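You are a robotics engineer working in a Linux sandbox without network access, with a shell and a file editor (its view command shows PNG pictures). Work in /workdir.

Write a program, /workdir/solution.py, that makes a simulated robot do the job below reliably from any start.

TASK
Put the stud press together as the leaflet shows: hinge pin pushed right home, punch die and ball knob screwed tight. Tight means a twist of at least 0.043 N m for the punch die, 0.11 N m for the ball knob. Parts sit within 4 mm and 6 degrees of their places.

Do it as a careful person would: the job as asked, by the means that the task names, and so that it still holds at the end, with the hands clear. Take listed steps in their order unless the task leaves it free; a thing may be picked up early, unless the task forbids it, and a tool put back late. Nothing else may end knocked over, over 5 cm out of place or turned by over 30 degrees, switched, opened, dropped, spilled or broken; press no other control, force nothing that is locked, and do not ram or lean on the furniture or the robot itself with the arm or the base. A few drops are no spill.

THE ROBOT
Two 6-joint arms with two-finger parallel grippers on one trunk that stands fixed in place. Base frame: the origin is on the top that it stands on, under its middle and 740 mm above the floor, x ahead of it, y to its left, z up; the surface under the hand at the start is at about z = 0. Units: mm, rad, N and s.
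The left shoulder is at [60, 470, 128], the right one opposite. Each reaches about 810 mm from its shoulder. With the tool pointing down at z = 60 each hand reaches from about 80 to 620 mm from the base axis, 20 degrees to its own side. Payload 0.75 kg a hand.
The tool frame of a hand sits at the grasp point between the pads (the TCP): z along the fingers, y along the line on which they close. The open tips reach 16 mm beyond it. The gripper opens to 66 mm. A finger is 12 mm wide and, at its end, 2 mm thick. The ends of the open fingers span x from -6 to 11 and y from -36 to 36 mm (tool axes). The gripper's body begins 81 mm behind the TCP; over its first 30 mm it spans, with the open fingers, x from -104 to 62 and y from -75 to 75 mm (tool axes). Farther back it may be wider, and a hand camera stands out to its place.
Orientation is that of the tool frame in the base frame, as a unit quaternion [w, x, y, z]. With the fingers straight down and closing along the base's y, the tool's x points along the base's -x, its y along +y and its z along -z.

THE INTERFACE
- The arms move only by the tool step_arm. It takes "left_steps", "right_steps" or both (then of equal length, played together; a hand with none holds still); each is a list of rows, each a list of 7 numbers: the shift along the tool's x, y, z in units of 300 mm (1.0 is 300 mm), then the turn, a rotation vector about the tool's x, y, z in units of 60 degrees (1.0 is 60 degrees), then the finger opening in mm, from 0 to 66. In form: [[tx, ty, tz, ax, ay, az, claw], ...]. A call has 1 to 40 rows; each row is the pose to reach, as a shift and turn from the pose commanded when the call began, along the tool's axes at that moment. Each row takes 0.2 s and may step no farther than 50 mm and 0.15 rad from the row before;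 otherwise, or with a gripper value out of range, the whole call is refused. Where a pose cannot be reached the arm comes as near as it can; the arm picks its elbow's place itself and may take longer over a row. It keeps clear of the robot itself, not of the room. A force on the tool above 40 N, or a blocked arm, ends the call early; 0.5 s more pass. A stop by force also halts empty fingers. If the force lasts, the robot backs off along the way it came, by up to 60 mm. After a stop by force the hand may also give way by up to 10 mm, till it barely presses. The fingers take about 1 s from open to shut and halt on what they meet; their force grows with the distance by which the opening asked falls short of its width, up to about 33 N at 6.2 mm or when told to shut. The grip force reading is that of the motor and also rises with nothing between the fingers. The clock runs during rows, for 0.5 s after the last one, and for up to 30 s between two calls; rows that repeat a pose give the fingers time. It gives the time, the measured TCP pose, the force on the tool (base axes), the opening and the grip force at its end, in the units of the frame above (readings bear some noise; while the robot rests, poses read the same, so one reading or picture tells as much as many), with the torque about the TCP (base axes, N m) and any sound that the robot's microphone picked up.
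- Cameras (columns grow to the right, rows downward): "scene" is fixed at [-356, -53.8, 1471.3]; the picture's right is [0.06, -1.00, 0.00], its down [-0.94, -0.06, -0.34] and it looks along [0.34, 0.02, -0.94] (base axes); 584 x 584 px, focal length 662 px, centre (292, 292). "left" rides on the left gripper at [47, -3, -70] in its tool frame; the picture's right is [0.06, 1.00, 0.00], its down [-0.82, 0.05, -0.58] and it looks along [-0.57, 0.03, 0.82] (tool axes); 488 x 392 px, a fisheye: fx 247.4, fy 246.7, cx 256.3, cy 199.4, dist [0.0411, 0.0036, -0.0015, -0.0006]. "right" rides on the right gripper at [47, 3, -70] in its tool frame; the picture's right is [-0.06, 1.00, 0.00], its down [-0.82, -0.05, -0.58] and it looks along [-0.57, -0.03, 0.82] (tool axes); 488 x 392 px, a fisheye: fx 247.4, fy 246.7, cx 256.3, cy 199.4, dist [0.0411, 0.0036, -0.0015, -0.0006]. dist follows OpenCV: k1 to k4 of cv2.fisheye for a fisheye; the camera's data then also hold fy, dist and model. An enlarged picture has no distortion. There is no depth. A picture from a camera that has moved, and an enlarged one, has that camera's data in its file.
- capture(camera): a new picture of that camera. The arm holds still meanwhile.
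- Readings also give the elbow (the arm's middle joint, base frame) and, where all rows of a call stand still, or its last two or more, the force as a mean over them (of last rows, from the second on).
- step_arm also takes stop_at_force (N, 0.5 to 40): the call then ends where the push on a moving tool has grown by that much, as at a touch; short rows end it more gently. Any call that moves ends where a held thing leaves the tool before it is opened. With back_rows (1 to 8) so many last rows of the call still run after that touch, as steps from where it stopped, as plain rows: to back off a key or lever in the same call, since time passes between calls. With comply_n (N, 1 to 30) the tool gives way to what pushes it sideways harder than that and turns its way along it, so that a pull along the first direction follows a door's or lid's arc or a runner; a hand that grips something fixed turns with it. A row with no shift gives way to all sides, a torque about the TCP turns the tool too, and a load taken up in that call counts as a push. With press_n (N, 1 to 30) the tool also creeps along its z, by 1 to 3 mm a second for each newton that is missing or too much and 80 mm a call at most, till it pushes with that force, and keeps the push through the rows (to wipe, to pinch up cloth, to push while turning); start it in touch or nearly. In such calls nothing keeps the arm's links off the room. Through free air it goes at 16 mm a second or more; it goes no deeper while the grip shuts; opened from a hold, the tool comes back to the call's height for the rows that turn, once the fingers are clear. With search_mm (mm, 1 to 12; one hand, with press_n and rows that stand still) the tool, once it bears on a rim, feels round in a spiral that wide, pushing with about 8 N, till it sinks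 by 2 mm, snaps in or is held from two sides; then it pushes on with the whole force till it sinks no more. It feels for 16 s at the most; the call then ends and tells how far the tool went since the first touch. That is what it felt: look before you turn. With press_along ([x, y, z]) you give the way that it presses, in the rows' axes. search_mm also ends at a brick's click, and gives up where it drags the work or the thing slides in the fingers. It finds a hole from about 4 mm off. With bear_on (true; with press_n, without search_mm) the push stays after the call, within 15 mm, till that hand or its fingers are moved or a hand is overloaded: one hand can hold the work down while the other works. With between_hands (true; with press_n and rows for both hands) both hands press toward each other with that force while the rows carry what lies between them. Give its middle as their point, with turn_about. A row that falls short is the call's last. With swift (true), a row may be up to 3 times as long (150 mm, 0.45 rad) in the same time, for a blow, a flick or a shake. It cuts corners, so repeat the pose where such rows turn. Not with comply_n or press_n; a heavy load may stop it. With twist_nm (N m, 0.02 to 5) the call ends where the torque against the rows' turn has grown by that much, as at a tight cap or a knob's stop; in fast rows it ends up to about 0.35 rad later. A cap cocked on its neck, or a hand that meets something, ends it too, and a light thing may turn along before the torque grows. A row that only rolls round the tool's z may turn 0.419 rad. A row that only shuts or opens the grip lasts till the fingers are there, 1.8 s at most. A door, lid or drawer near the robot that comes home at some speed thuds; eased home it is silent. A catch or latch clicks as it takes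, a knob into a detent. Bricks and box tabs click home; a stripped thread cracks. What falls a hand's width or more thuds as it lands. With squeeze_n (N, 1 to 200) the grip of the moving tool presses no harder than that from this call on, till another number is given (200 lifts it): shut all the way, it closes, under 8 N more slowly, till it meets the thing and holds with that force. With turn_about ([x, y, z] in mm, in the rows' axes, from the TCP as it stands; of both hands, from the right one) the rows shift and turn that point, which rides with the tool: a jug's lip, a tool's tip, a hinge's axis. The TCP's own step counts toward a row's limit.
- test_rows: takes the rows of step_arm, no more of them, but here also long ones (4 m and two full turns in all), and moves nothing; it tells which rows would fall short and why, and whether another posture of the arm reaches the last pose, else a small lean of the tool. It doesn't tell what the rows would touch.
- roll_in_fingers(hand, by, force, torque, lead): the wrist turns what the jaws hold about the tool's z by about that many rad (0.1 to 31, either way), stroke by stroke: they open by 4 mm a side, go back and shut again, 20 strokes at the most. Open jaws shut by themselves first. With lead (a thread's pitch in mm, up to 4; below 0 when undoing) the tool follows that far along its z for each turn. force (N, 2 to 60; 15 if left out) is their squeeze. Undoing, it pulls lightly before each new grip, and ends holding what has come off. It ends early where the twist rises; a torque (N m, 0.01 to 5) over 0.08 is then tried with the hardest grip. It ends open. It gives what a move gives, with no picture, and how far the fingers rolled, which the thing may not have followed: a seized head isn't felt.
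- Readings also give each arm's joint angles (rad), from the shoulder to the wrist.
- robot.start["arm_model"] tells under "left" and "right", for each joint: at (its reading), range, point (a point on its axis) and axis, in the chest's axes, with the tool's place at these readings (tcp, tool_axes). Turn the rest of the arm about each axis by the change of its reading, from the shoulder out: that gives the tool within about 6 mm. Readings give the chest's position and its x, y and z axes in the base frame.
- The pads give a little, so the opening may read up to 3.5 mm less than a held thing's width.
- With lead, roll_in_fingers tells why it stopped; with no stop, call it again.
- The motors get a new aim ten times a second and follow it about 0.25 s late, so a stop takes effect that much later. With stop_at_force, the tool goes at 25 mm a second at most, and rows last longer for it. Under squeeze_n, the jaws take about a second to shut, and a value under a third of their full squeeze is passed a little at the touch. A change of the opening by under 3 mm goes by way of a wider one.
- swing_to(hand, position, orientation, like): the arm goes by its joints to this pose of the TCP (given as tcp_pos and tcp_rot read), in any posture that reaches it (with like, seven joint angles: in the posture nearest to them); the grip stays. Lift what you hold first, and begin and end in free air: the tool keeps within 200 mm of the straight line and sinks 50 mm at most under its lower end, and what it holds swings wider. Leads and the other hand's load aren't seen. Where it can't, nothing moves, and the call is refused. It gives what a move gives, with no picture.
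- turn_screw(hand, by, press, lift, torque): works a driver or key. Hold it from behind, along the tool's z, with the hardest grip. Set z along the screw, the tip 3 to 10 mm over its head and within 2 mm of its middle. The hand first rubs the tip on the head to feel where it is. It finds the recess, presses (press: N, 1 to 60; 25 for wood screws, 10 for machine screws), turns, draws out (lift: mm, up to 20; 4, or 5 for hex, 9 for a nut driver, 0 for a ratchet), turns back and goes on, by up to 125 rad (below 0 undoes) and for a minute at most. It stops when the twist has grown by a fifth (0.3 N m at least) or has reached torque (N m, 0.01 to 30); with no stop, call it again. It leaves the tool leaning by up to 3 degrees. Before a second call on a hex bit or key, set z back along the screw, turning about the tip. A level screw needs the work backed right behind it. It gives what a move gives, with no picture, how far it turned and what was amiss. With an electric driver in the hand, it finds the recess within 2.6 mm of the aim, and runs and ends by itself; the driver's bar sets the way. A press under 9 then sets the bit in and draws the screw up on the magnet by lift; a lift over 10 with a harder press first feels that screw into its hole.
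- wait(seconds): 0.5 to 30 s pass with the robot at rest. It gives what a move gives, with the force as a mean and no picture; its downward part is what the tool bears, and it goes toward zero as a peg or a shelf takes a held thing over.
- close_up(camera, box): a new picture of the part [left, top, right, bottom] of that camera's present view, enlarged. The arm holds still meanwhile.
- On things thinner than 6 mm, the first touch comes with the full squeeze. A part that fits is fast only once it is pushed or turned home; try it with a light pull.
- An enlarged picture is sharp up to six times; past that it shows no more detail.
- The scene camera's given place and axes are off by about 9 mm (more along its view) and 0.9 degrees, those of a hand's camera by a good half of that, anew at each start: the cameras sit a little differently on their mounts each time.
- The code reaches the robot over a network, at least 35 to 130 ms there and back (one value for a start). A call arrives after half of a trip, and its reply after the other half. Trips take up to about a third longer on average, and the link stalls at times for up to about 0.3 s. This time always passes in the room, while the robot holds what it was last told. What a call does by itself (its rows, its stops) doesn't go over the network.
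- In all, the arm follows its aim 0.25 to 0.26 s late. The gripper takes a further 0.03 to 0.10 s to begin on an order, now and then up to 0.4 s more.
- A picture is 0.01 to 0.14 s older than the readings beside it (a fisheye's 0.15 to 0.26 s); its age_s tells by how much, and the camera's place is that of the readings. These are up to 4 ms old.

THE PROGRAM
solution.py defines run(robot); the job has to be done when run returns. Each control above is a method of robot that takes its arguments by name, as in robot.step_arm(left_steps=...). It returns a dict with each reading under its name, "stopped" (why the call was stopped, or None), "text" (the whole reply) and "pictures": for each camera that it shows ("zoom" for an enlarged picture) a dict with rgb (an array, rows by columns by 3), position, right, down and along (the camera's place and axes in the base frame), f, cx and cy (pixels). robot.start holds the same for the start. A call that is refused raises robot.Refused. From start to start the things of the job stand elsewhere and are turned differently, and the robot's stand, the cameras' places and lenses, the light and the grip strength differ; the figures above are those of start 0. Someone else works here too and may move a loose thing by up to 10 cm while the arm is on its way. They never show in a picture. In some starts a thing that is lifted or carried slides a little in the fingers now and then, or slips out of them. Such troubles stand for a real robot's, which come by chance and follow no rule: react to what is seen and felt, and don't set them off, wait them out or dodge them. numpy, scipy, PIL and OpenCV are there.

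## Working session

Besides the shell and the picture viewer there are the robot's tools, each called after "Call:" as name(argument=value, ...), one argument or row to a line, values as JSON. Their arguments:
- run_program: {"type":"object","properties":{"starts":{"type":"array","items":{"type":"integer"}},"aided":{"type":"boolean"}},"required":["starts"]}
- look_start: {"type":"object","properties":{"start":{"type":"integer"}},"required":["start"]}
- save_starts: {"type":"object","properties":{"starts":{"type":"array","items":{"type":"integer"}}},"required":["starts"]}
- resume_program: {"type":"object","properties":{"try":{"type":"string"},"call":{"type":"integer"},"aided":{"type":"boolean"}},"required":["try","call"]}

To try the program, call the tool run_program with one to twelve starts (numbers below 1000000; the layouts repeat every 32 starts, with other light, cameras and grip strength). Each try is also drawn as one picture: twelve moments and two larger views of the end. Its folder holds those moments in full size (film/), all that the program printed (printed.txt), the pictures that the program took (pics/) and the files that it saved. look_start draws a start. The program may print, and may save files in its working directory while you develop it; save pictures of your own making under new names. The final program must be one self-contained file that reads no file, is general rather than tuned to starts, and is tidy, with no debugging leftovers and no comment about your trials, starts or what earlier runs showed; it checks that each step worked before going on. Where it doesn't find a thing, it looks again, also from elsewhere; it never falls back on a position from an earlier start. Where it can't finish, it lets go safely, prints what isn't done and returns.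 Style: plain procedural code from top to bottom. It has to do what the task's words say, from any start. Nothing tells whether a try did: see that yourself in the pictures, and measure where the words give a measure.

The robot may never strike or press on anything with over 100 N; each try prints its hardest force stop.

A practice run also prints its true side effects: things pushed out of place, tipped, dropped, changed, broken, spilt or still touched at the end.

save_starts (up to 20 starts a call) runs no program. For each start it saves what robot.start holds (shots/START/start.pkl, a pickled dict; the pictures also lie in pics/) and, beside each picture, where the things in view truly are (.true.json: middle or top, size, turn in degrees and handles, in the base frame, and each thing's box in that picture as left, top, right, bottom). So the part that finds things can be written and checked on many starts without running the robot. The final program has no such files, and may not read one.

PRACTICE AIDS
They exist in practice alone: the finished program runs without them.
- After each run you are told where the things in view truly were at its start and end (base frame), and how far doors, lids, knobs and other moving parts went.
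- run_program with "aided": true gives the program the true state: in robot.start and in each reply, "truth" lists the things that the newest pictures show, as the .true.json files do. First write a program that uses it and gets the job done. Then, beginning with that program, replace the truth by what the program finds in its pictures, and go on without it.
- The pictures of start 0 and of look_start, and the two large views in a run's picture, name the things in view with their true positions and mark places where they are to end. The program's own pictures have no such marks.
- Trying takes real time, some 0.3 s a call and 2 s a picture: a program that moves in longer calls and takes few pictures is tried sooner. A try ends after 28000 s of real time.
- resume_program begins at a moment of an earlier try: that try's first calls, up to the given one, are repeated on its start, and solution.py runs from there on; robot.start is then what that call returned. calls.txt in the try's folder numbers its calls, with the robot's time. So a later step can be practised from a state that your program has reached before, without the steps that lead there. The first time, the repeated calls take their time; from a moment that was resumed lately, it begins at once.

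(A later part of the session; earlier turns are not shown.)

View /tmp/m.png

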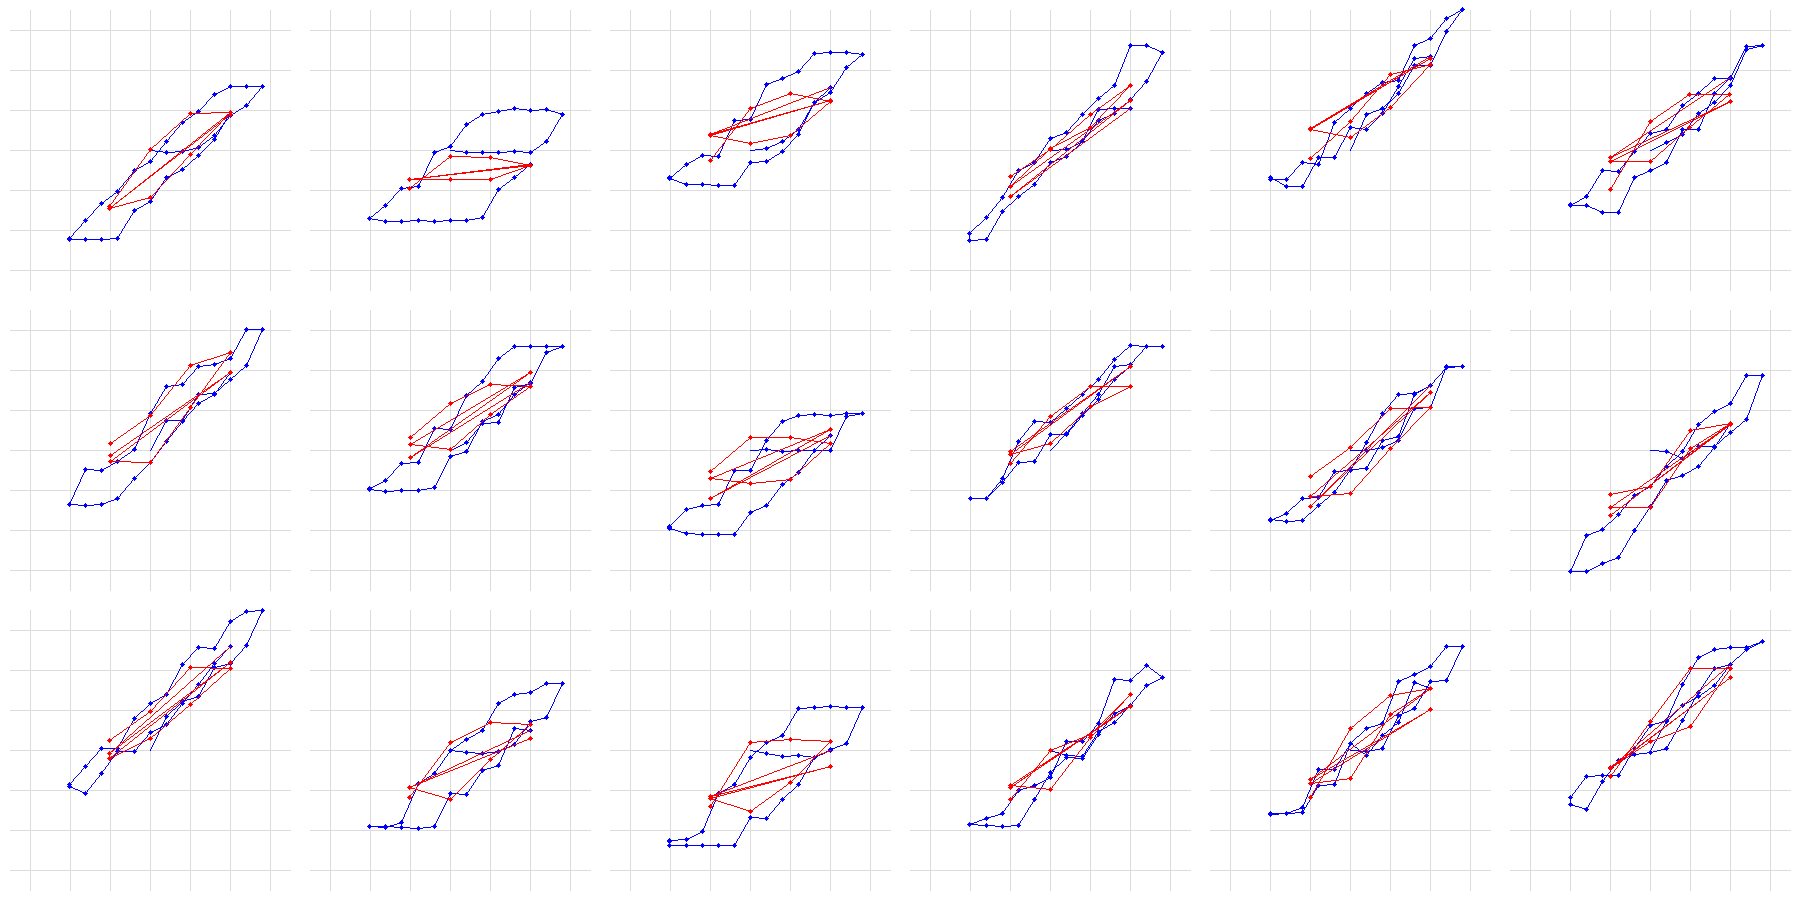

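```bash
cd /workdir; ls; wc -l src/*.py dev/*.py; cat src/a_math.py src/b_arm.py
```

```text
dev
pics
runs
shots
solution.py
src
start0
   107 src/a_math.py
   105 src/b_arm.py
   160 src/c_shape.py
   198 src/d_image.py
   141 src/e_things.py
   208 src/f_motion.py
   243 src/g_sight.py
   252 src/h_search.py
   130 src/i_hold.py
   108 src/j_frame.py
     4 dev/build.py
    30 dev/core.py
    33 dev/dimfit.py
     5 dev/ed.py
    26 dev/exp1.py
    21 dev/exp2.py
    20 dev/exp3.py
    18 dev/exp4.py
    19 dev/exp5.py
     7 dev/exp6.py
    11 dev/exp7.py
    15 dev/exp8.py
    12 dev/exp9.py
    41 dev/fit1.py
    38 dev/fit2.py
    49 dev/fr.py
     7 dev/fr2.py
    43 dev/framefit.py
   105 dev/harness.py
    54 dev/leaf.py
    98 dev/lib0.py
    12 dev/mont.py
    10 dev/plot.py
    18 dev/reach.py
    31 dev/rect0.py
    14 dev/t1.py
    12 dev/t2.py
    11 dev/t3.py
    12 dev/t4.py
    29 dev/tools.py
    20 dev/vis0.py
  2477 total
"""Puts the stud press together: cup die, spring, ram, punch die, lever, hinge pin, ball knob.

Lengths are in mm, angles in rad, poses are 4 x 4 matrices in the base frame.
"""
from types import SimpleNamespace

import cv2
import numpy as np
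from scipy.spatial.transform import Rotation

HANDS = ("left", "right")
EX, EY, EZ = np.eye(3)
DEG = np.pi / 180


# ---------------------------------------------------------------- poses

def unit(v):
    v = np.asarray(v, float)
    return v / np.maximum(np.linalg.norm(v, axis=-1, keepdims=True), 1e-12)


def norm(v):
    return np.linalg.norm(v, axis=-1)


def wrap(angle):
    return (angle + np.pi) % (2 * np.pi) - np.pi


def heading(angle):
    return np.stack([np.cos(angle), np.sin(angle), 0 * np.asarray(angle, float)], -1)


def azimuth(v):
    return np.arctan2(v[..., 1], v[..., 0])


def rotation(vector):
    return cv2.Rodrigues(np.array(vector, float))[0]


def rotvec(R):
    return Rotation.from_matrix(R[..., :3, :3]).as_rotvec()


def pose(R=np.eye(3), p=(0, 0, 0)):
    T = np.zeros(np.broadcast_shapes(np.shape(R)[:-2], np.shape(p)[:-1]) + (4, 4))
    T[..., :3, :3], T[..., :3, 3], T[..., 3, 3] = R, p, 1
    return T


def shift(x, y, z):
    return pose(p=np.stack(np.broadcast_arrays(x, y, z), -1))


def turn(axis, angle):
    """The turn, or an array of turns, about a unit axis through the origin."""
    K, angle = np.cross(np.eye(3), axis), np.asarray(angle, float)[..., None, None]
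    return pose(np.eye(3) + np.sin(angle) * K + (1 - np.cos(angle)) * (K @ K))


def standing(x, y, z=0.0, yaw=0.0):
    return shift(x, y, z) @ turn(EZ, yaw)


def aimed(z, x, p=(0, 0, 0)):
    """The pose at p with this z axis, and its x axis as near to x as can be."""
    z = unit(z)
    y = unit(np.cross(z, x))
    return pose(np.stack(np.broadcast_arrays(np.cross(y, z), y, z), -1), p)


def inv(T):
    R = np.swapaxes(T[..., :3, :3], -1, -2)
    return pose(R, -(R @ T[..., :3, 3:])[..., 0])


def apply(T, points):
    """The points, given in the axes of T (or of each T), in the outer axes."""
    moved = np.asarray(points, float) @ np.swapaxes(T[..., :3, :3], -1, -2)
    return moved + (T[..., None, :3, 3] if T.ndim > 2 and np.ndim(points) > 1 else T[..., :3, 3])


def nudge(T, d):
    """T shifted by d[:3] and turned by d[3:] about its own origin, in the outer axes."""
    return pose(rotation(d[3:]) @ T[:3, :3], T[:3, 3] + d[:3])


def offset(A, B):
    """The nudge that takes pose A to pose B."""
    return np.concatenate([B[..., :3, 3] - A[..., :3, 3], rotvec(B @ inv(A))], -1)


def between(A, B, share):
    return nudge(A, offset(A, B) * share)


def angle_between(a, b):
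    return np.arccos(np.clip(np.dot(unit(a), unit(b)), -1, 1))


def carry(arm):
    """Maps a nudge at one point to the nudge of a point that lies this far from it."""
    M = np.eye(6)
    M[:3, 3:] = np.cross(np.eye(3), arm).T
    return M


# ---------------------------------------------------------------- the arms and their errors

SHOULDER = {"left": np.array([60.0, 470.0, 128.0]), "right": np.array([60.0, -470.0, 128.0])}
JOINT_SIGN = {"left": np.array([-1, 1, 1, -1, 1, -1.0]), "right": np.ones(6)}
UPPER_ARM, FOREARM, HAND_LENGTH, CRANK = 305.9, 299.9, 199.8, 0.1961
JOINT_LOW = np.array([-2.4, -1.7, 0.55, -2.95, 0.2, -2.95])
JOINT_HIGH = np.array([2.4, 1.15, 2.95, 2.95, 2.12, 2.95])

# From shoulder to TCP: (turns or slides, axis, joint, fixed value, how far off it may be).
CHAIN = [(0, 0, None, 0, 1.0), (0, 1, None, 0, 1.0), (0, 2, None, 0, 1.0),
         (1, 0, None, 0, 0.003), (1, 1, None, 0, 0.003), (1, 2, 0, 0, 0.03),
         (1, 0, None, 0, 0.002), (1, 1, 1, CRANK, 0.02), (0, 2, None, UPPER_ARM, 1.0),
         (1, 0, None, 0, 0.002), (1, 1, 2, -CRANK, 0.02), (0, 2, None, FOREARM, 1.0),
         (1, 2, 3, 0, 0.05), (1, 0, None, 0, 0.002), (1, 1, 4, 0, 0.04),
         (1, 0, None, 0, 0.002), (1, 2, 5, 0, 0.05), (0, 2, None, HAND_LENGTH, 0.3)]
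JOINT_LINKS = [i for i, link in enumerate(CHAIN) if link[2] is not None]
MOUNT_DOUBT = [5.0] * 3 + [0.008] * 3
ARM_DOUBT = np.array([link[4] for link in CHAIN] + MOUNT_DOUBT)


def chain_pose(hand, q, errors):
    """The TCP at motor angles q, and its nudge for a unit of each error."""
    R, p = np.eye(3), SHOULDER[hand]
    axes, points = [], []
    for (turns, axis, joint, value, _), error in zip(CHAIN, errors):
        value = value + error + (0 if joint is None else q[joint])
        axes.append(R[:, axis])
        points.append(p)
        if turns:
            R = R @ rotation(np.eye(3)[axis] * value)
        else:
            p = p + R[:, axis] * value
    axes = np.array(axes)
    turning = np.array([[link[0]] for link in CHAIN])
    moves = np.where(turning, np.cross(axes, p - np.array(points)), axes)
    return pose(R, p), np.hstack([moves, axes * turning]).T


def arm_points(hand, q):
    """Elbow, wrist and TCP pose of the ideal arm, for one posture or an array of them."""
    q = np.moveaxis(q, -1, 0)
    T = turn(EZ, q[0])
    elbow = SHOULDER[hand] + (T @ turn(EY, q[1] + CRANK))[..., :3, 2] * UPPER_ARM
    T = T @ turn(EY, q[1] + q[2])
    wrist = elbow + T[..., :3, 2] * FOREARM
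    T = T @ turn(EZ, q[3]) @ turn(EY, q[4]) @ turn(EZ, q[5])
    return elbow, wrist, pose(T[..., :3, :3], wrist + T[..., :3, 2] * HAND_LENGTH)


def ideal_pose(hand, q):
    return arm_points(hand, q)[2]


def ideal_joints(hand, T):
    """The ideal arm's angles for T, with the elbow up; a straight arm where T is too far."""
    d = T[..., :3, 3] - HAND_LENGTH * T[..., :3, 2] - SHOULDER[hand]
    far = np.clip(norm(d), 30, UPPER_ARM + FOREARM - 0.01)
    rise = np.arctan2(norm(d[..., :2]), d[..., 2])
    upper = rise - np.arccos((UPPER_ARM ** 2 + far ** 2 - FOREARM ** 2) / (2 * UPPER_ARM * far))
    fore = rise + np.arccos((FOREARM ** 2 + far ** 2 - UPPER_ARM ** 2) / (2 * FOREARM * far))
    M = turn(EY, -fore) @ turn(EZ, -azimuth(d)) @ T
    return np.stack([azimuth(d), upper - CRANK, fore - upper + CRANK,
                     np.arctan2(M[..., 1, 2], M[..., 0, 2]), np.arccos(np.clip(M[..., 2, 2], -1, 1)),
                     np.arctan2(M[..., 2, 1], -M[..., 2, 0])], -1)


def joint_room(hand, q):
    """How far each posture is from the ends of the joints' ranges and from above the shoulder."""
    wrist = arm_points(hand, q)[1] - SHOULDER[hand]
    out = np.sum(wrist * heading(q[..., 0]), -1)
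    return np.minimum(np.minimum(q - JOINT_LOW, JOINT_HIGH - q).min(-1), (out - 110) / 300)


arms = {hand: SimpleNamespace(errors=np.zeros(len(ARM_DOUBT)), play=np.zeros(6), opening=66.0, held=None,
                              greens=[]) for hand in HANDS}


def tool_pose(hand, q=None):
    """Where the TCP truly is, by what is known of the arm's errors."""
    return chain_pose(hand, arms[hand].q if q is None else q, arms[hand].errors)[0]


def rough_joints(hand, T):
    """Motor angles for T, or an array of poses, to about a millimetre."""
    return ideal_joints(hand, T) - arms[hand].errors[JOINT_LINKS]


def exact_joints(hand, T):
    q = rough_joints(hand, T)
    for _ in range(2):
        reached, rates = chain_pose(hand, q, arms[hand].errors)
        q = q + np.clip(np.linalg.lstsq(rates[:, JOINT_LINKS], offset(reached, T), rcond=1e-6)[0], -0.1, 0.1)
    return q


def motor_angles(hand, reply):
    """The motor angles that agree best with the rounded readings of joints and TCP."""
    q = np.delete(reply[hand + "_joint angles"], 2) * JOINT_SIGN[hand]
    read = pose(Rotation.from_quat(np.roll(reply[hand + "_tcp_rot"], -1)).as_matrix(), reply[hand + "_tcp_pos"])
    reached, rates = chain_pose(hand, q, np.zeros(len(CHAIN)))
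    weight = 1 / np.array([0.1] * 3 + [6e-4] * 3 + [3e-4] * 6)
    A, b = np.vstack([rates[:, JOINT_LINKS], np.eye(6)]), np.append(offset(reached, read), np.zeros(6))
    return q + np.linalg.lstsq(A * weight[:, None], b * weight, rcond=None)[0]
```

```bash
cd /workdir; cat src/f_motion.py
```

```text
# ---------------------------------------------------------------- moving

class Setback(Exception):
    """A step did not work out."""


# Half the width of the band within which friction holds each joint, a little understated.
BAND = np.array([4.5, 5.5, 6.5, 3.0, 2.5, 3.5]) * 1e-3
link = SimpleNamespace(robot=None, dice=np.random.default_rng(0))


def take_readings(reply):
    for hand, arm in arms.items():
        arm.q = motor_angles(hand, reply)
        arm.gap, arm.squeeze = reply[hand + "_finger_gap"], reply[hand + "_finger_force"]
        arm.force, arm.torque = np.array(reply[hand + "_contact_force"]), np.array(reply[hand + "_torque"])
    return reply


def rows_between(start, poses, opening):
    steps = inv(start) @ poses
    return np.column_stack([steps[:, :3, 3] / 300, rotvec(steps) / (60 * DEG), [opening] * len(steps)]).tolist()


def drive(hand, path, opening=None, rest=0, lean=False, **options):
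    """Leads the motors through the postures of `path`, one a row, taking up each joint's friction.

    The path counts from where the arm stands; with `lean`, from where it was last sent,
    so that a push on something stays on.
    """
    arm = arms[hand]
    arm.opening = float(np.clip(arm.opening if opening is None else opening, 0, 66))
    arm.goal = arm.goal if lean else arm.q
    path = list(path) or [arm.goal]
    path += path[-1:] * rest
    for first in range(0, len(path), 40):
        aims, plays, before = [arm.goal + arm.play * BAND], [], arm.goal
        for q in path[first:first + 40]:
            plays.append(np.clip((plays or [arm.play])[-1] + (q - before) / 5e-4, -1, 1))
            aims.append(q + plays[-1] * BAND)
            before = q
        poses = ideal_pose(hand, np.array(aims))
        rows = rows_between(poses[0], poses[1:], arm.opening)
        reply = take_readings(link.robot.step_arm(**{hand + "_steps": rows}, **options))
        arm.goal, arm.play = before, plays[-1]
        if reply["stopped"]:
            arm.goal, arm.play = arm.q, np.zeros(6)
            break
    return reply


def load_of(hand):
    return (arms[hand].held, arms[hand].grip) if arms[hand].held else None


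def paced(hand, corners, solids):
    """Rows along straight lines in joint space that start and end gently and pass the solids slowly."""
    fine = np.vstack([corners[:1]] + [np.linspace(a, b, 41)[1:] for a, b in zip(corners, corners[1:])])
    poses = ideal_pose(hand, fine)
    steps = offset(poses[:-1], poses[1:])
    cost = np.max([norm(steps[:, :3]) / 38, norm(steps[:, 3:]) / 0.115, np.abs(np.diff(fine, axis=0)).max(1) / 0.17], 0)
    cost *= 1 + 2 * ramp(clearance(hand, fine[1:], solids, load=load_of(hand)), 30, 12)
    done = np.append(0, np.cumsum(cost + 1e-9))
    count = int(done[-1] + 2.2)
    speed = np.minimum(np.minimum(np.arange(count) + 1, count - np.arange(count)) / 2.5, 1)
    marks = np.cumsum(speed) / speed.sum() * done[-1]
    return np.stack([np.interp(marks, done, column) for column in fine.T], 1)


def side_step(hand, q):
    """A random posture near q, mostly higher up or drawn back."""
    dice, T = link.dice, ideal_pose(hand, q)
    kind, size = dice.integers(5), dice.uniform(0.3, 1.5)
    if kind == 0:
        return ideal_joints(hand, moved(back(T, 50 * size), z=dice.uniform(0, 30)))
    if kind == 1:
        return ideal_joints(hand, moved(T, *size * dice.normal((0, 0, 60), 30)))
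    if kind == 2:
        return q + size * dice.normal((0, -0.15, 0, 0, 0, 0), 0.04)
    if kind == 3:
        return q + size * dice.normal((0, -0.1, 0, 0, 0, 0), (0.12, 0.12, 0.15, 0.3, 0.3, 0.5))
    return q + (dice.uniform(JOINT_LOW, JOINT_HIGH) - q) * 0.3 * size


def find_route(hand, start, end, solids):
    """Corners of a way through joint space that keeps clear of the solids, or None."""
    room = min(joint_room(hand, start), 0) - 0.03
    ends = clearance(hand, [start, end], solids, load=load_of(hand))
    scale, margin = np.array([600, 600, 500, 220, 220, 110]), 22

    def free(a, b):
        q = np.linspace(a, b, int(norm((b - a) * scale) / 16) + 2)
        need = [gap - 2 + 0.004 * margin * np.maximum(norm((q - tip) * scale) - 25, 0) for gap, tip in zip(ends, (start, end))]
        need = np.minimum(np.minimum(*need), margin)
        return np.all(joint_room(hand, q) > room) and all(
            np.all(clearance(hand, q[part], solids, load=load_of(hand)) > need[part])
            for part in (slice(None, None, -4), slice(None)))

    if free(start, end):
        return [start, end]
    trees = [[[start]], [[end]]]
    for count in range(900):
        margin = 22 - count / 75
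        grown, facing = trees[count % 2], trees[1 - count % 2]
        base = grown[link.dice.integers(len(grown))]
        q = side_step(hand, base[-1])
        if free(base[-1], q):
            grown.append(base + [q])
            for branch in sorted(facing, key=lambda way: norm((way[-1] - q) * scale))[:2]:
                if free(q, branch[-1]):
                    route = grown[-1] + branch[::-1]
                    route = route[::-1] if count % 2 else route
                    for i in range(len(route) - 2, 0, -1):
                        if free(route[i - 1], route[i + 1]):
                            del route[i]
                    return route
    return None


def go_to_best(hand, poses, cost, skip=(), opening=None, rest=0):
    """Travels through free air to the cheapest pose that there is a way to, and tells which it was."""
    solids = surroundings(hand, skip)
    arms[hand].opening = arms[hand].opening if opening is None else opening
    for i in np.argsort(cost)[:5]:
        route = np.isfinite(cost[i]) and find_route(hand, arms[hand].q, exact_joints(hand, poses[i]), solids)
        if route:
            reply = drive(hand, paced(hand, np.array(route), solids), rest=rest)
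            if reply["stopped"]:
                raise Setback(f"the {hand} arm was stopped on its way: {reply['stopped']}")
            return i
    raise Setback(f"the {hand} arm has no free way")


def travel(hand, target, **options):
    go_to_best(hand, [target], [0], **options)


def line(hand, start, end, step, pivot=np.eye(4)):
    """Postures in which a point of the tool goes straight from one pose to another."""
    a, b = start @ pivot, end @ pivot
    d = offset(a, b)
    count = int(max(norm(d[:3]) / step, norm(d[3:]) / min(0.1, step / 150))) + 1
    return [exact_joints(hand, between(a, b, (k + 1) / count) @ inv(pivot)) for k in range(count)]


def slide(hand, target, step=10.0, lean=False, pivot=np.eye(4), **options):
    """Goes straight to a pose, by so many mm a row."""
    start = tool_pose(hand, arms[hand].goal if lean else None)
    return drive(hand, line(hand, start, target, step, pivot), lean=lean, **options)


def settle(hand, target, within=0.8, tries=6, weights=(1, 1, 1), pivot=np.eye(4)):
    """Corrects the arm until a point of the tool rests at the target, leaving alone the joints that are right."""
    arm = arms[hand]
    aim = exact_joints(hand, target)
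    for left in range(tries, -1, -1):
        reached, rates = chain_pose(hand, arm.q, arm.errors)
        miss = offset(reached @ pivot, target @ pivot)
        there = norm(miss[:3] * weights) < within and norm(miss[3:]) < 0.012 * max(within, 1)
        if there or not left:
            return there
        rates = carry(reached[:3, :3] @ pivot[:3, 3]) @ rates[:, JOINT_LINKS] * np.append(weights, [60] * 3)[:, None]
        moving = np.abs(aim - arm.q) * norm(rates.T) > np.array([2.0, 2.0, 1.6, 0, 0, 0]) * within
        step = np.zeros(6)
        step[moving] = np.linalg.lstsq(rates[:, moving], rates @ (aim - arm.q), rcond=0.05)[0]
        step[np.abs(step) * norm(rates.T) < 0.3 * within] = 0
        drive(hand, np.linspace(arm.q, arm.q + np.clip(step, -0.06, 0.06), 3)[1:])


def set_fingers(hand, opening, lean=False, **options):
    return drive(hand, [], opening, rest=2, lean=lean, **options)


def moved(T, x=0.0, y=0.0, z=0.0):
    """T shifted along the base's axes."""
    return shift(x, y, z) @ T


def back(T, distance):
    """T drawn back along its own z."""
    return T @ shift(0, 0, -distance)


def posture_cost(hand, q):
    """Grows toward the ends of the joints' ranges, a straight wrist and a stretched arm."""
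    room = joint_room(hand, q)
    cost = 12 * ramp(room, 0.35, 0) ** 2 + 6 * ramp(q[..., 4], 0.7, 0.2) + 4 * ramp(q[..., 2], 1.2, 0.5)
    return np.where(room > 0, cost + 0.4 * np.abs(q[..., 3]) + 0.2 * np.abs(q[..., 5]), np.inf)


def rate_poses(hand, poses, solids, opening=None, load=None, want=15.0, need=2.0):
    """The cost of each row of poses that the arm has to pass in turn; infinite where it cannot."""
    q = rough_joints(hand, poses)
    cost = posture_cost(hand, q).max(1)
    cost[np.abs(np.diff(q, axis=1)).max((1, 2), initial=0) > 1.5] = np.inf
    gap = np.full(len(q), 30.0)
    for k in range(q.shape[1]):
        i = np.flatnonzero(np.isfinite(cost) & (gap > need))
        if len(i):
            gap[i] = np.minimum(gap[i], clearance(hand, q[i, k], solids, opening, load))
    return np.where(gap > need, cost + 20 * ramp(gap, want, need) ** 2, np.inf)


def park(hand):
    side = np.sign(SHOULDER[hand][1])
    travel(hand, aimed(-EZ, -heading(-0.5 * side), (270, 360 * side, 300)))
```

```bash
cd /workdir; cat src/e_things.py src/c_shape.py
```

```text
# ---------------------------------------------------------------- the things and the room

# The frame's axes: x to its front, y to its left, z up the ram's axis from the table.
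SIDEWAYS = aimed(-EY, EX)
ANVIL_TOP, HEAD_BOTTOM, HEAD_TOP = 35.1, 99.9, 149.7
HINGE = np.array([-53.6, 0.0, 198.3])
FRAME_MIDDLE = shift(-35, 0, 0)
CHEEK = [(-38, 148), arc(HINGE[0], HINGE[2], 12.9, 3, 177, 15), (-69.4, 148)]
FRAME = [prism([arc(37, 34, 18, 0, 90, 15), arc(-107, 34, 18, 90, 180, 15), arc(-107, -34, 18, 180, 270, 15),
                arc(37, -34, 18, 270, 360, 15)], 1.8, 15.4, bevel=2),
         prism([(-119.2, 12), (-48.9, 12), (-72, 35.8), (-74, 43.8), arc(-58, 92.1, 16, 180, 100, 20), (-16.3, 114),
                (-16.3, 149.4), arc(-81, 119.4, 30, 90, 175, 17)], -15.1, 15.1, SIDEWAYS, 1),
         rod(18.8, HEAD_BOTTOM, HEAD_TOP, bevel=0.6),
         prism(CHEEK, 5.4, 15.3, SIDEWAYS, 0.5), prism(CHEEK, -15.3, -5.4, SIDEWAYS, 0.5)]
FRAME_OUTLINE = shape(FRAME, 4, tint=blue)
FRAME_HOLES = [(5.4, shift(0, 0, ANVIL_TOP)), (8.4, shift(0, 0, HEAD_TOP)), (8.4, aimed(-EZ, EX, HEAD_BOTTOM * EZ))]
FRAME_HOLES += [(4.1, aimed(side * EY, EX, HINGE + side * 15.3 * EY)) for side in (-1, 1)]

# A round part's z is its axis, with the end that is low or goes in first at 0; the knob's 0 is its middle.
# Its `colours` each reach up to a height on that axis.
# The lever's origin is its eye; its x points to the bend and its y to the side to which it bends.
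STUD = aimed(heading(30 * DEG), EZ, (186.3, 62.7, 0))
LEVER = [arc(0, 0, 10.1, 90, 270, 15), (80.8, -10), (189.8, 56.6), (182.8, 68.8), (75.1, 10)]


def tray(x, y):
    """The floor and the rim of a tray with these half sizes."""
    rims = [((-x, -y), (4.5 - x, y)), ((x - 4.5, -y), (x, y)), ((-x, -y), (x, 4.5 - y)), ((-x, y - 4.5), (x, y))]
    return [block((-x, -y, 0), (x, y, 6))] + [block((*a, 0), (*b, 11)) for a, b in rims]


MODELS = {
    "frame": shape(FRAME + [rod(17.8, 15, ANVIL_TOP)], 2.5, FRAME_HOLES, inner=True),
    "cup": shape([rod(5, 0, 16, bevel=1.2), rod(11, 15, 28.8, bevel=0.8)], 1.5, inner=True, colours=[(brass, 99)]),
    "spring": shape([rod(11.2, 0, 29.6, bevel=1.2)], 1.5, [(8.9, shift(0, 0, 28.4)), (8.9, aimed(-EZ, EX, 1.2 * EZ))],
                    colours=[(grey, 99)]),
    "ram": shape([rod(8, 0, 88.5, bevel=0.8), rod(13.6, 87.7, 95.8, bevel=0.6)], 2, inner=True, colours=[(grey, 99)]),
    "punch": shape([rod(7.55, 1, 21, bevel=0.2), rod(2.95, 20, 30, bevel=0.8)], 1.2, inner=True, colours=[(brass, 99)]),
    "pin": shape([rod(3.9, 0, 41, bevel=2), rod(7.85, 38.6, 56.2, bevel=0.6)], 1.5, inner=True,
                 colours=[(shiny, 38), (dark, 99)]),
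    "knob": shape([rod(16.45, -16.45, 16.45, bevel=16.44)], 2, colours=[(red, 99)]),
    "lever": shape([prism(LEVER, -5, 5), rod(3.85, -1, 11, STUD, 1)], 3,
                   [(4.2, shift(0, 0, 5)), (4.2, aimed(-EZ, EX, -5 * EZ))], inner=True, colours=[(grey, 99)]),
    "die tray": shape(tray(112.5, 80) + [block((-40, -60, 6), (80, 60, 46)), block((-95, -20, 6), (-65, 20, 14))], 5,
                      [(8.4, shift(55, 35, 46)), (4.4, shift(55, -35, 46)), (7.9, shift(-80, 0, 14))], inner=True),
    "lever tray": shape(tray(140, 95) + [block((x - 5, -62, 6), (x + 5, 62, 18)) for x in (-50, 80)]
                        + [rod(3, 6, 18, shift(-92, 55, 0))], 6, inner=True),
    "leaflet": shape([prism([(0, 0), (193, 0), (147, 267), (140, 267)], -210, 210, SIDEWAYS)], 5,
                     tint=white),
}

TABLE = [block((-900, -1200, -300), (1200, 1200, 0))]
ROOM = [block((-900, 600, 0), (1200, 1200, 1500)), block((660, -1200, 0), (1200, 1200, 1500)),
        rod(48, 0, 130), rod(38, 0, 1500), block((-120, -34, 0), (0, 34, 1500))]
ROOM += [rod(radius, 0, height, standing(*SHOULDER[hand][:2])) for hand in HANDS
         for radius, height in ((112, 25), (70, 170))]

# Until they are found, these things count as filling all the room that they may take.
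UNSEEN = {"frame": [block((40, -150, 0), (350, 170, 215))], "die tray": [block((-100, 0, 0), (350, 420, 105))],
          "lever tray": [block((-100, -400, 0), (350, 0, 45))],
          "leaflet": [prism([(285, 0), (600, 0), (600, 270), (430, 270)], -360, 360, SIDEWAYS)]}

world = {}


def obstacles(skip=(), unseen=True):
    """The solids of the room and of the things on the table."""
    solids = ROOM + TABLE * ("table" not in skip)
    solids += [solid for name in UNSEEN if unseen and name not in world for solid in UNSEEN[name]]
    return solids + [solid for name, T in world.items() if name not in skip for solid in placed(MODELS[name]["solids"], T)]


def hand_limbs(opening):
    """The hand as tapered rods in the tool's axes: two ends and two radii each."""
    limbs = [((x, -62, -80), (x, 62, -80), 15, 15) for x in (-8, 8)]
    limbs += [((0, -42, -108), (0, 42, -108), 27, 27), ((0, 0, -125), (0, 0, -200), 36, 42),
              ((25, 0, -89), (51, 0, -87), 7, 14), ((-42, 0, -128), (-84, 0, -122), 18, 31)]
    for side in (-1, 1):
        tip, root = side * (opening / 2 + 1.2), side * (opening / 2 + 17)
        limbs += [((4 * x, tip, 14), (17 * x, root, -55), 2, 10) for x in (-1, 0, 1)]
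    return limbs


def hand_balls(opening):
    balls = []
    for a, b, ra, rb in hand_limbs(opening):
        count = int(norm(np.subtract(a, b)) / (0.6 * (ra + rb))) + 2
        balls.append(np.linspace((*a, ra), (*b, rb), count))
    return np.vstack(balls)


def finger_solids(gap):
    """The two fingers, a little enlarged, in the tool's axes."""
    return [block((-6.5 - 0.28 * up, gap / 2 - 0.5, 17 - up), (6.5 + 0.28 * up, gap / 2 + 3 + 0.4 * up, 25 - up), T)
            for up in (8, 16, 24, 32, 40, 48, 56, 64, 72, 80) for T in (np.eye(4), turn(EZ, np.pi))]


def limb_solid(a, b, radius):
    T = aimed(np.subtract(b, a), (0.3, 0.5, 0.7), a)
    return rod(radius, -radius, norm(np.subtract(b, a)) + radius, T, radius - 0.1)


def arm_solids(hand, skip=()):
    """The arm where it stands, with what it holds."""
    arm = arms[hand]
    elbow, wrist, T = arm_points(hand, arm.q + arm.errors[JOINT_LINKS])
    solids = [limb_solid(a, b, (ra + 2 * rb) / 3) for a, b, ra, rb in hand_limbs(arm.gap)]
    if arm.held and arm.held not in skip:
        solids += placed(MODELS[arm.held]["solids"], arm.grip)
    return placed(solids, T) + [limb_solid(SHOULDER[hand], elbow, 42), limb_solid(elbow, wrist, 42)]


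def other(hand):
    return HANDS[1 - HANDS.index(hand)]


def surroundings(hand, skip=()):
    return obstacles(skip) + ([] if other(hand) in skip else arm_solids(other(hand), skip))


def clearance(hand, q, solids, opening=None, load=None):
    """How far the arm keeps from the solids in each posture, up to 30 mm.

    `load` is the name of a held thing and its pose in the tool's axes.
    """
    elbow, wrist, T = arm_points(hand, np.atleast_2d(q) + arms[hand].errors[JOINT_LINKS])
    balls = hand_balls(arms[hand].opening if opening is None else opening)
    if load:
        rim = MODELS[load[0]]["edges"][:, :3]
        balls = np.vstack([balls, np.pad(apply(load[1], rim[::len(rim) // 60 + 1]), ((0, 0), (0, 1)))])
    share = np.linspace(0, 1, 8)[:, None]
    links = [elbow[:, None] + (wrist - elbow)[:, None] * share,
             elbow[:, None] + (SHOULDER[hand] - elbow)[:, None] * share[1:4]]
    points = np.concatenate([apply(T, balls[:, :3])] + links, 1)
    radii = np.append(balls[:, 3], [42.0] * 11)
    gaps = np.zeros(points.shape[:2])
    for group, far in ((radii <= 10, 40), (radii > 10, 72)):
        gaps[:, group] = distance_to(solids, points[:, group].reshape(-1, 3), far).reshape(len(T), -1)
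    return np.minimum((gaps - radii).min(1), 30)


# ---------------------------------------------------------------- shapes

def arc(x, y, radius, start=0.0, end=360.0, step=10.0):
    angles = np.linspace(start, end, max(2, int(round(abs(end - start) / step)) + 1)) * DEG
    points = np.stack([x + radius * np.cos(angles), y + radius * np.sin(angles)], 1)
    return points[:-1] if end - start == 360 else points


def prism(outline, low, high, T=np.eye(4), bevel=0.0):
    """An outline in the xy plane of T, drawn out along its z; `bevel` rounds its edges."""
    corners = np.vstack(outline).astype(float)
    ahead = np.roll(corners, -1, 0)
    if np.sum(corners[:, 0] * ahead[:, 1] - corners[:, 1] * ahead[:, 0]) < 0:
        corners = corners[::-1]
    along = unit(np.roll(corners, -1, 0) - corners)
    out = np.stack([along[:, 1], -along[:, 0]], 1)
    before = np.roll(out, 1, 0)
    corners = corners - bevel * (out + before) / (1 + np.sum(out * before, 1))[:, None]
    box = np.array([[*corners.min(0) - bevel, low], [*corners.max(0) + bevel, high]])
    return dict(corners=corners, out=out, low=low + bevel, high=high - bevel, T=T, bevel=bevel, box=box)


def rod(radius, low, high, T=np.eye(4), bevel=0.0):
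    return dict(prism([arc(0, 0, radius * 1.0013)], low, high, T, bevel), radius=radius - bevel)


def block(low, high, T=np.eye(4), bevel=0.0):
    outline = [(low[0], low[1]), (high[0], low[1]), (high[0], high[1]), (low[0], high[1])]
    return dict(prism(outline, low[2], high[2], T, bevel), square=True)


def shape(solids, spacing, rings=(), **traits):
    """Solids together with points on their edges: place, direction, both faces' normals, bevel.

    `rings` are circles on its faces, such as the mouths of holes: a radius and a pose each.
    """
    rows = []
    for solid in solids:
        a, out = solid["corners"], np.pad(solid["out"], ((0, 0), (0, 1)))
        low, high, edges = solid["low"], solid["high"], []
        for i in range(len(a)):
            b = a[(i + 1) % len(a)]
            edges.append(([*a[i], low], [*b, low], out[i], -EZ))
            edges.append(([*a[i], high], [*b, high], out[i], EZ))
            if np.cross(out[i - 1], out[i])[2] > 0:
                edges.append(([*a[i], low], [*a[i], high], out[i - 1], out[i]))
        R = solid["T"][:3, :3]
        for start, end, one, other in edges:
            start, end = apply(solid["T"], [start, end])
            count = max(1, int(round(norm(end - start) / spacing)))
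            rows += [[*(start + (end - start) * (k + 0.5) / count), *unit(end - start),
                      *R @ one, *R @ other, solid["bevel"]] for k in range(count)]
    marks = []
    for radius, T in rings:
        spokes = T @ turn(EZ, np.linspace(0, 2 * np.pi, int(7 * radius / spacing) + 8, endpoint=False))
        marks += [[*apply(S, radius * EX), *S[:3, 1], *S[:3, 2], *-S[:3, 0]] for S in spokes]
    edges = np.array(rows)
    low, high = edges[:, :3].min(0) - edges[0, 12], edges[:, :3].max(0) + edges[0, 12]
    return dict(solids=solids, edges=edges, marks=np.reshape(marks, (-1, 12)), middle=(low + high) / 2,
                radius=norm(high - low) / 2, **traits)


def ray_depth(solids, eye, targets):
    """How far each line from the eye runs before it meets a solid; its target lies at 1."""
    depth = np.full(len(targets), 1e6)
    for solid in solids:
        back = inv(solid["T"])
        o = apply(back, eye)
        d = apply(back, targets) - o
        d[np.abs(d) < 1e-9] = 1e-9
        ends = (solid["box"] - o)[:, None] / d
        i = np.flatnonzero(np.maximum(ends.min(0).max(1), 0) < np.minimum(ends.max(0).min(1), depth))
        if not len(i):
            continue
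        ends = np.array([[solid["low"] - o[2]], [solid["high"] - o[2]]]) / d[i, 2]
        first, last, d = np.maximum(ends.min(0), 0), ends.max(0), d[i, :2]
        square = np.sum(d * d, 1)
        if "radius" in solid:
            nearest = -(d @ o[:2]) / square
            half = nearest ** 2 - (o[:2] @ o[:2] - solid["radius"] ** 2) / square
            first = np.maximum(first, nearest - np.sqrt(np.abs(half)))
            last = np.where(half > 0, np.minimum(last, nearest + np.sqrt(np.abs(half))), -1)
        else:
            a = solid["corners"] - o[:2]
            side, along = d[:, :1] * a[:, 1] - d[:, 1:] * a[:, 0], d @ a.T / square[:, None]
            side2, along2 = np.roll(side, -1, 1), np.roll(along, -1, 1)
            crosses = (side > 0) != (side2 > 0)
            t = along + (along2 - along) * side / np.where(crosses, side - side2, 1)
            t = np.where(crosses & (t > first[:, None]), t, np.inf)
            first = np.where(np.isfinite(t).sum(1) % 2, first, t.min(1))
        depth[i] = np.minimum(depth[i], np.where(first < last, first, 1e6))
    return depth


def contour(model, eye):
    """Points of the model's outline as seen from the eye, their direction and outward normal.

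    For a model that asks for `inner`, also its creases and the outlines in front of its other parts.
    """
    edges, marks, inner = model["edges"], model["marks"], model.get("inner", False)
    sight = eye - edges[:, :3]
    one, other = np.sum(edges[:, 6:9] * sight, 1) > 0, np.sum(edges[:, 9:12] * sight, 1) > 0
    rim = one != other
    keep = rim | (inner & one & other & (np.sum(edges[:, 6:9] * edges[:, 9:12], 1) < 0.5))
    edges, sight, rim = edges[keep], sight[keep], rim[keep]
    middle = unit(edges[:, 6:9] + edges[:, 9:12])
    out = unit(np.cross(edges[:, 3:6], sight))
    out *= np.where(np.sum(out * middle, 1) < 0, -1, 1)[:, None]
    lift = np.where(rim[:, None], out, middle)
    points = edges[:, :3] + lift * edges[:, 12:]
    if inner:
        free = ray_depth(model["solids"], eye, points + 0.4 * lift) > 1
    else:
        beyond = np.vstack([points + 0.4 * lift, points + 2.0 * lift])
        free = ray_depth(model["solids"], eye, beyond).reshape(2, -1).min(0) > 1e5
    points, along, out = points[free], edges[free, 3:6], out[free]
    marks = marks[np.sum(unit(eye - marks[:, :3]) * marks[:, 6:9], 1) > 0.25]
    if len(marks):
        marks = marks[ray_depth(model["solids"], eye, marks[:, :3] + 1.5 * marks[:, 6:9]) > 1]
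        inward = unit(np.cross(marks[:, 3:6], eye - marks[:, :3]))
        inward *= np.sign(np.sum(inward * marks[:, 9:], 1))[:, None]
        return np.vstack([points, marks[:, :3]]), np.vstack([along, marks[:, 3:6]]), np.vstack([out, inward])
    return points, along, out


def placed(solids, T):
    return [dict(solid, T=T @ solid["T"]) for solid in solids]


def distance_to(solids, points, far=1e3):
    """Each point's distance from the nearest solid, up to `far`; negative inside."""
    best = np.full(len(points), float(far))
    for solid in solids:
        low, high = solid["box"]
        middle = apply(solid["T"], (low + high) / 2)
        extent = np.abs(solid["T"][:3, :3]) @ (high - low) / 2 + far
        i = np.flatnonzero(np.abs(points[:, 2] - middle[2]) < extent[2])
        i = i[np.all(np.abs(points[i, :2] - middle[:2]) < extent[:2], 1)]
        if not len(i):
            continue
        p = apply(inv(solid["T"]), points[i])
        if "radius" in solid:
            side = norm(p[:, :2]) - solid["radius"]
        elif "square" in solid:
            over = np.abs(p[:, :2] - (low + high)[:2] / 2) - (high - low)[:2] / 2 + solid["bevel"]
            side = norm(np.maximum(over, 0)) + np.minimum(over.max(1), 0)
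        else:
            a = solid["corners"]
            run, d = np.roll(a, -1, 0) - a, p[:, None, :2] - a
            t = np.clip(np.sum(d * run, 2) / np.sum(run * run, 1), 0, 1)
            side = norm(d - t[..., None] * run).min(1)
            crosses = (d[..., 1] < 0) != (d[..., 1] < run[:, 1])
            left = (run[:, 0] * d[..., 1] - run[:, 1] * d[..., 0]) * run[:, 1] > 0
            side = np.where(np.sum(crosses & left, 1) % 2, -side, side)
        cap = np.maximum(solid["low"] - p[:, 2], p[:, 2] - solid["high"])
        gap = np.hypot(np.maximum(side, 0), np.maximum(cap, 0)) + np.minimum(np.maximum(side, cap), 0)
        best[i] = np.minimum(best[i], gap - solid["bevel"])
    return best
```

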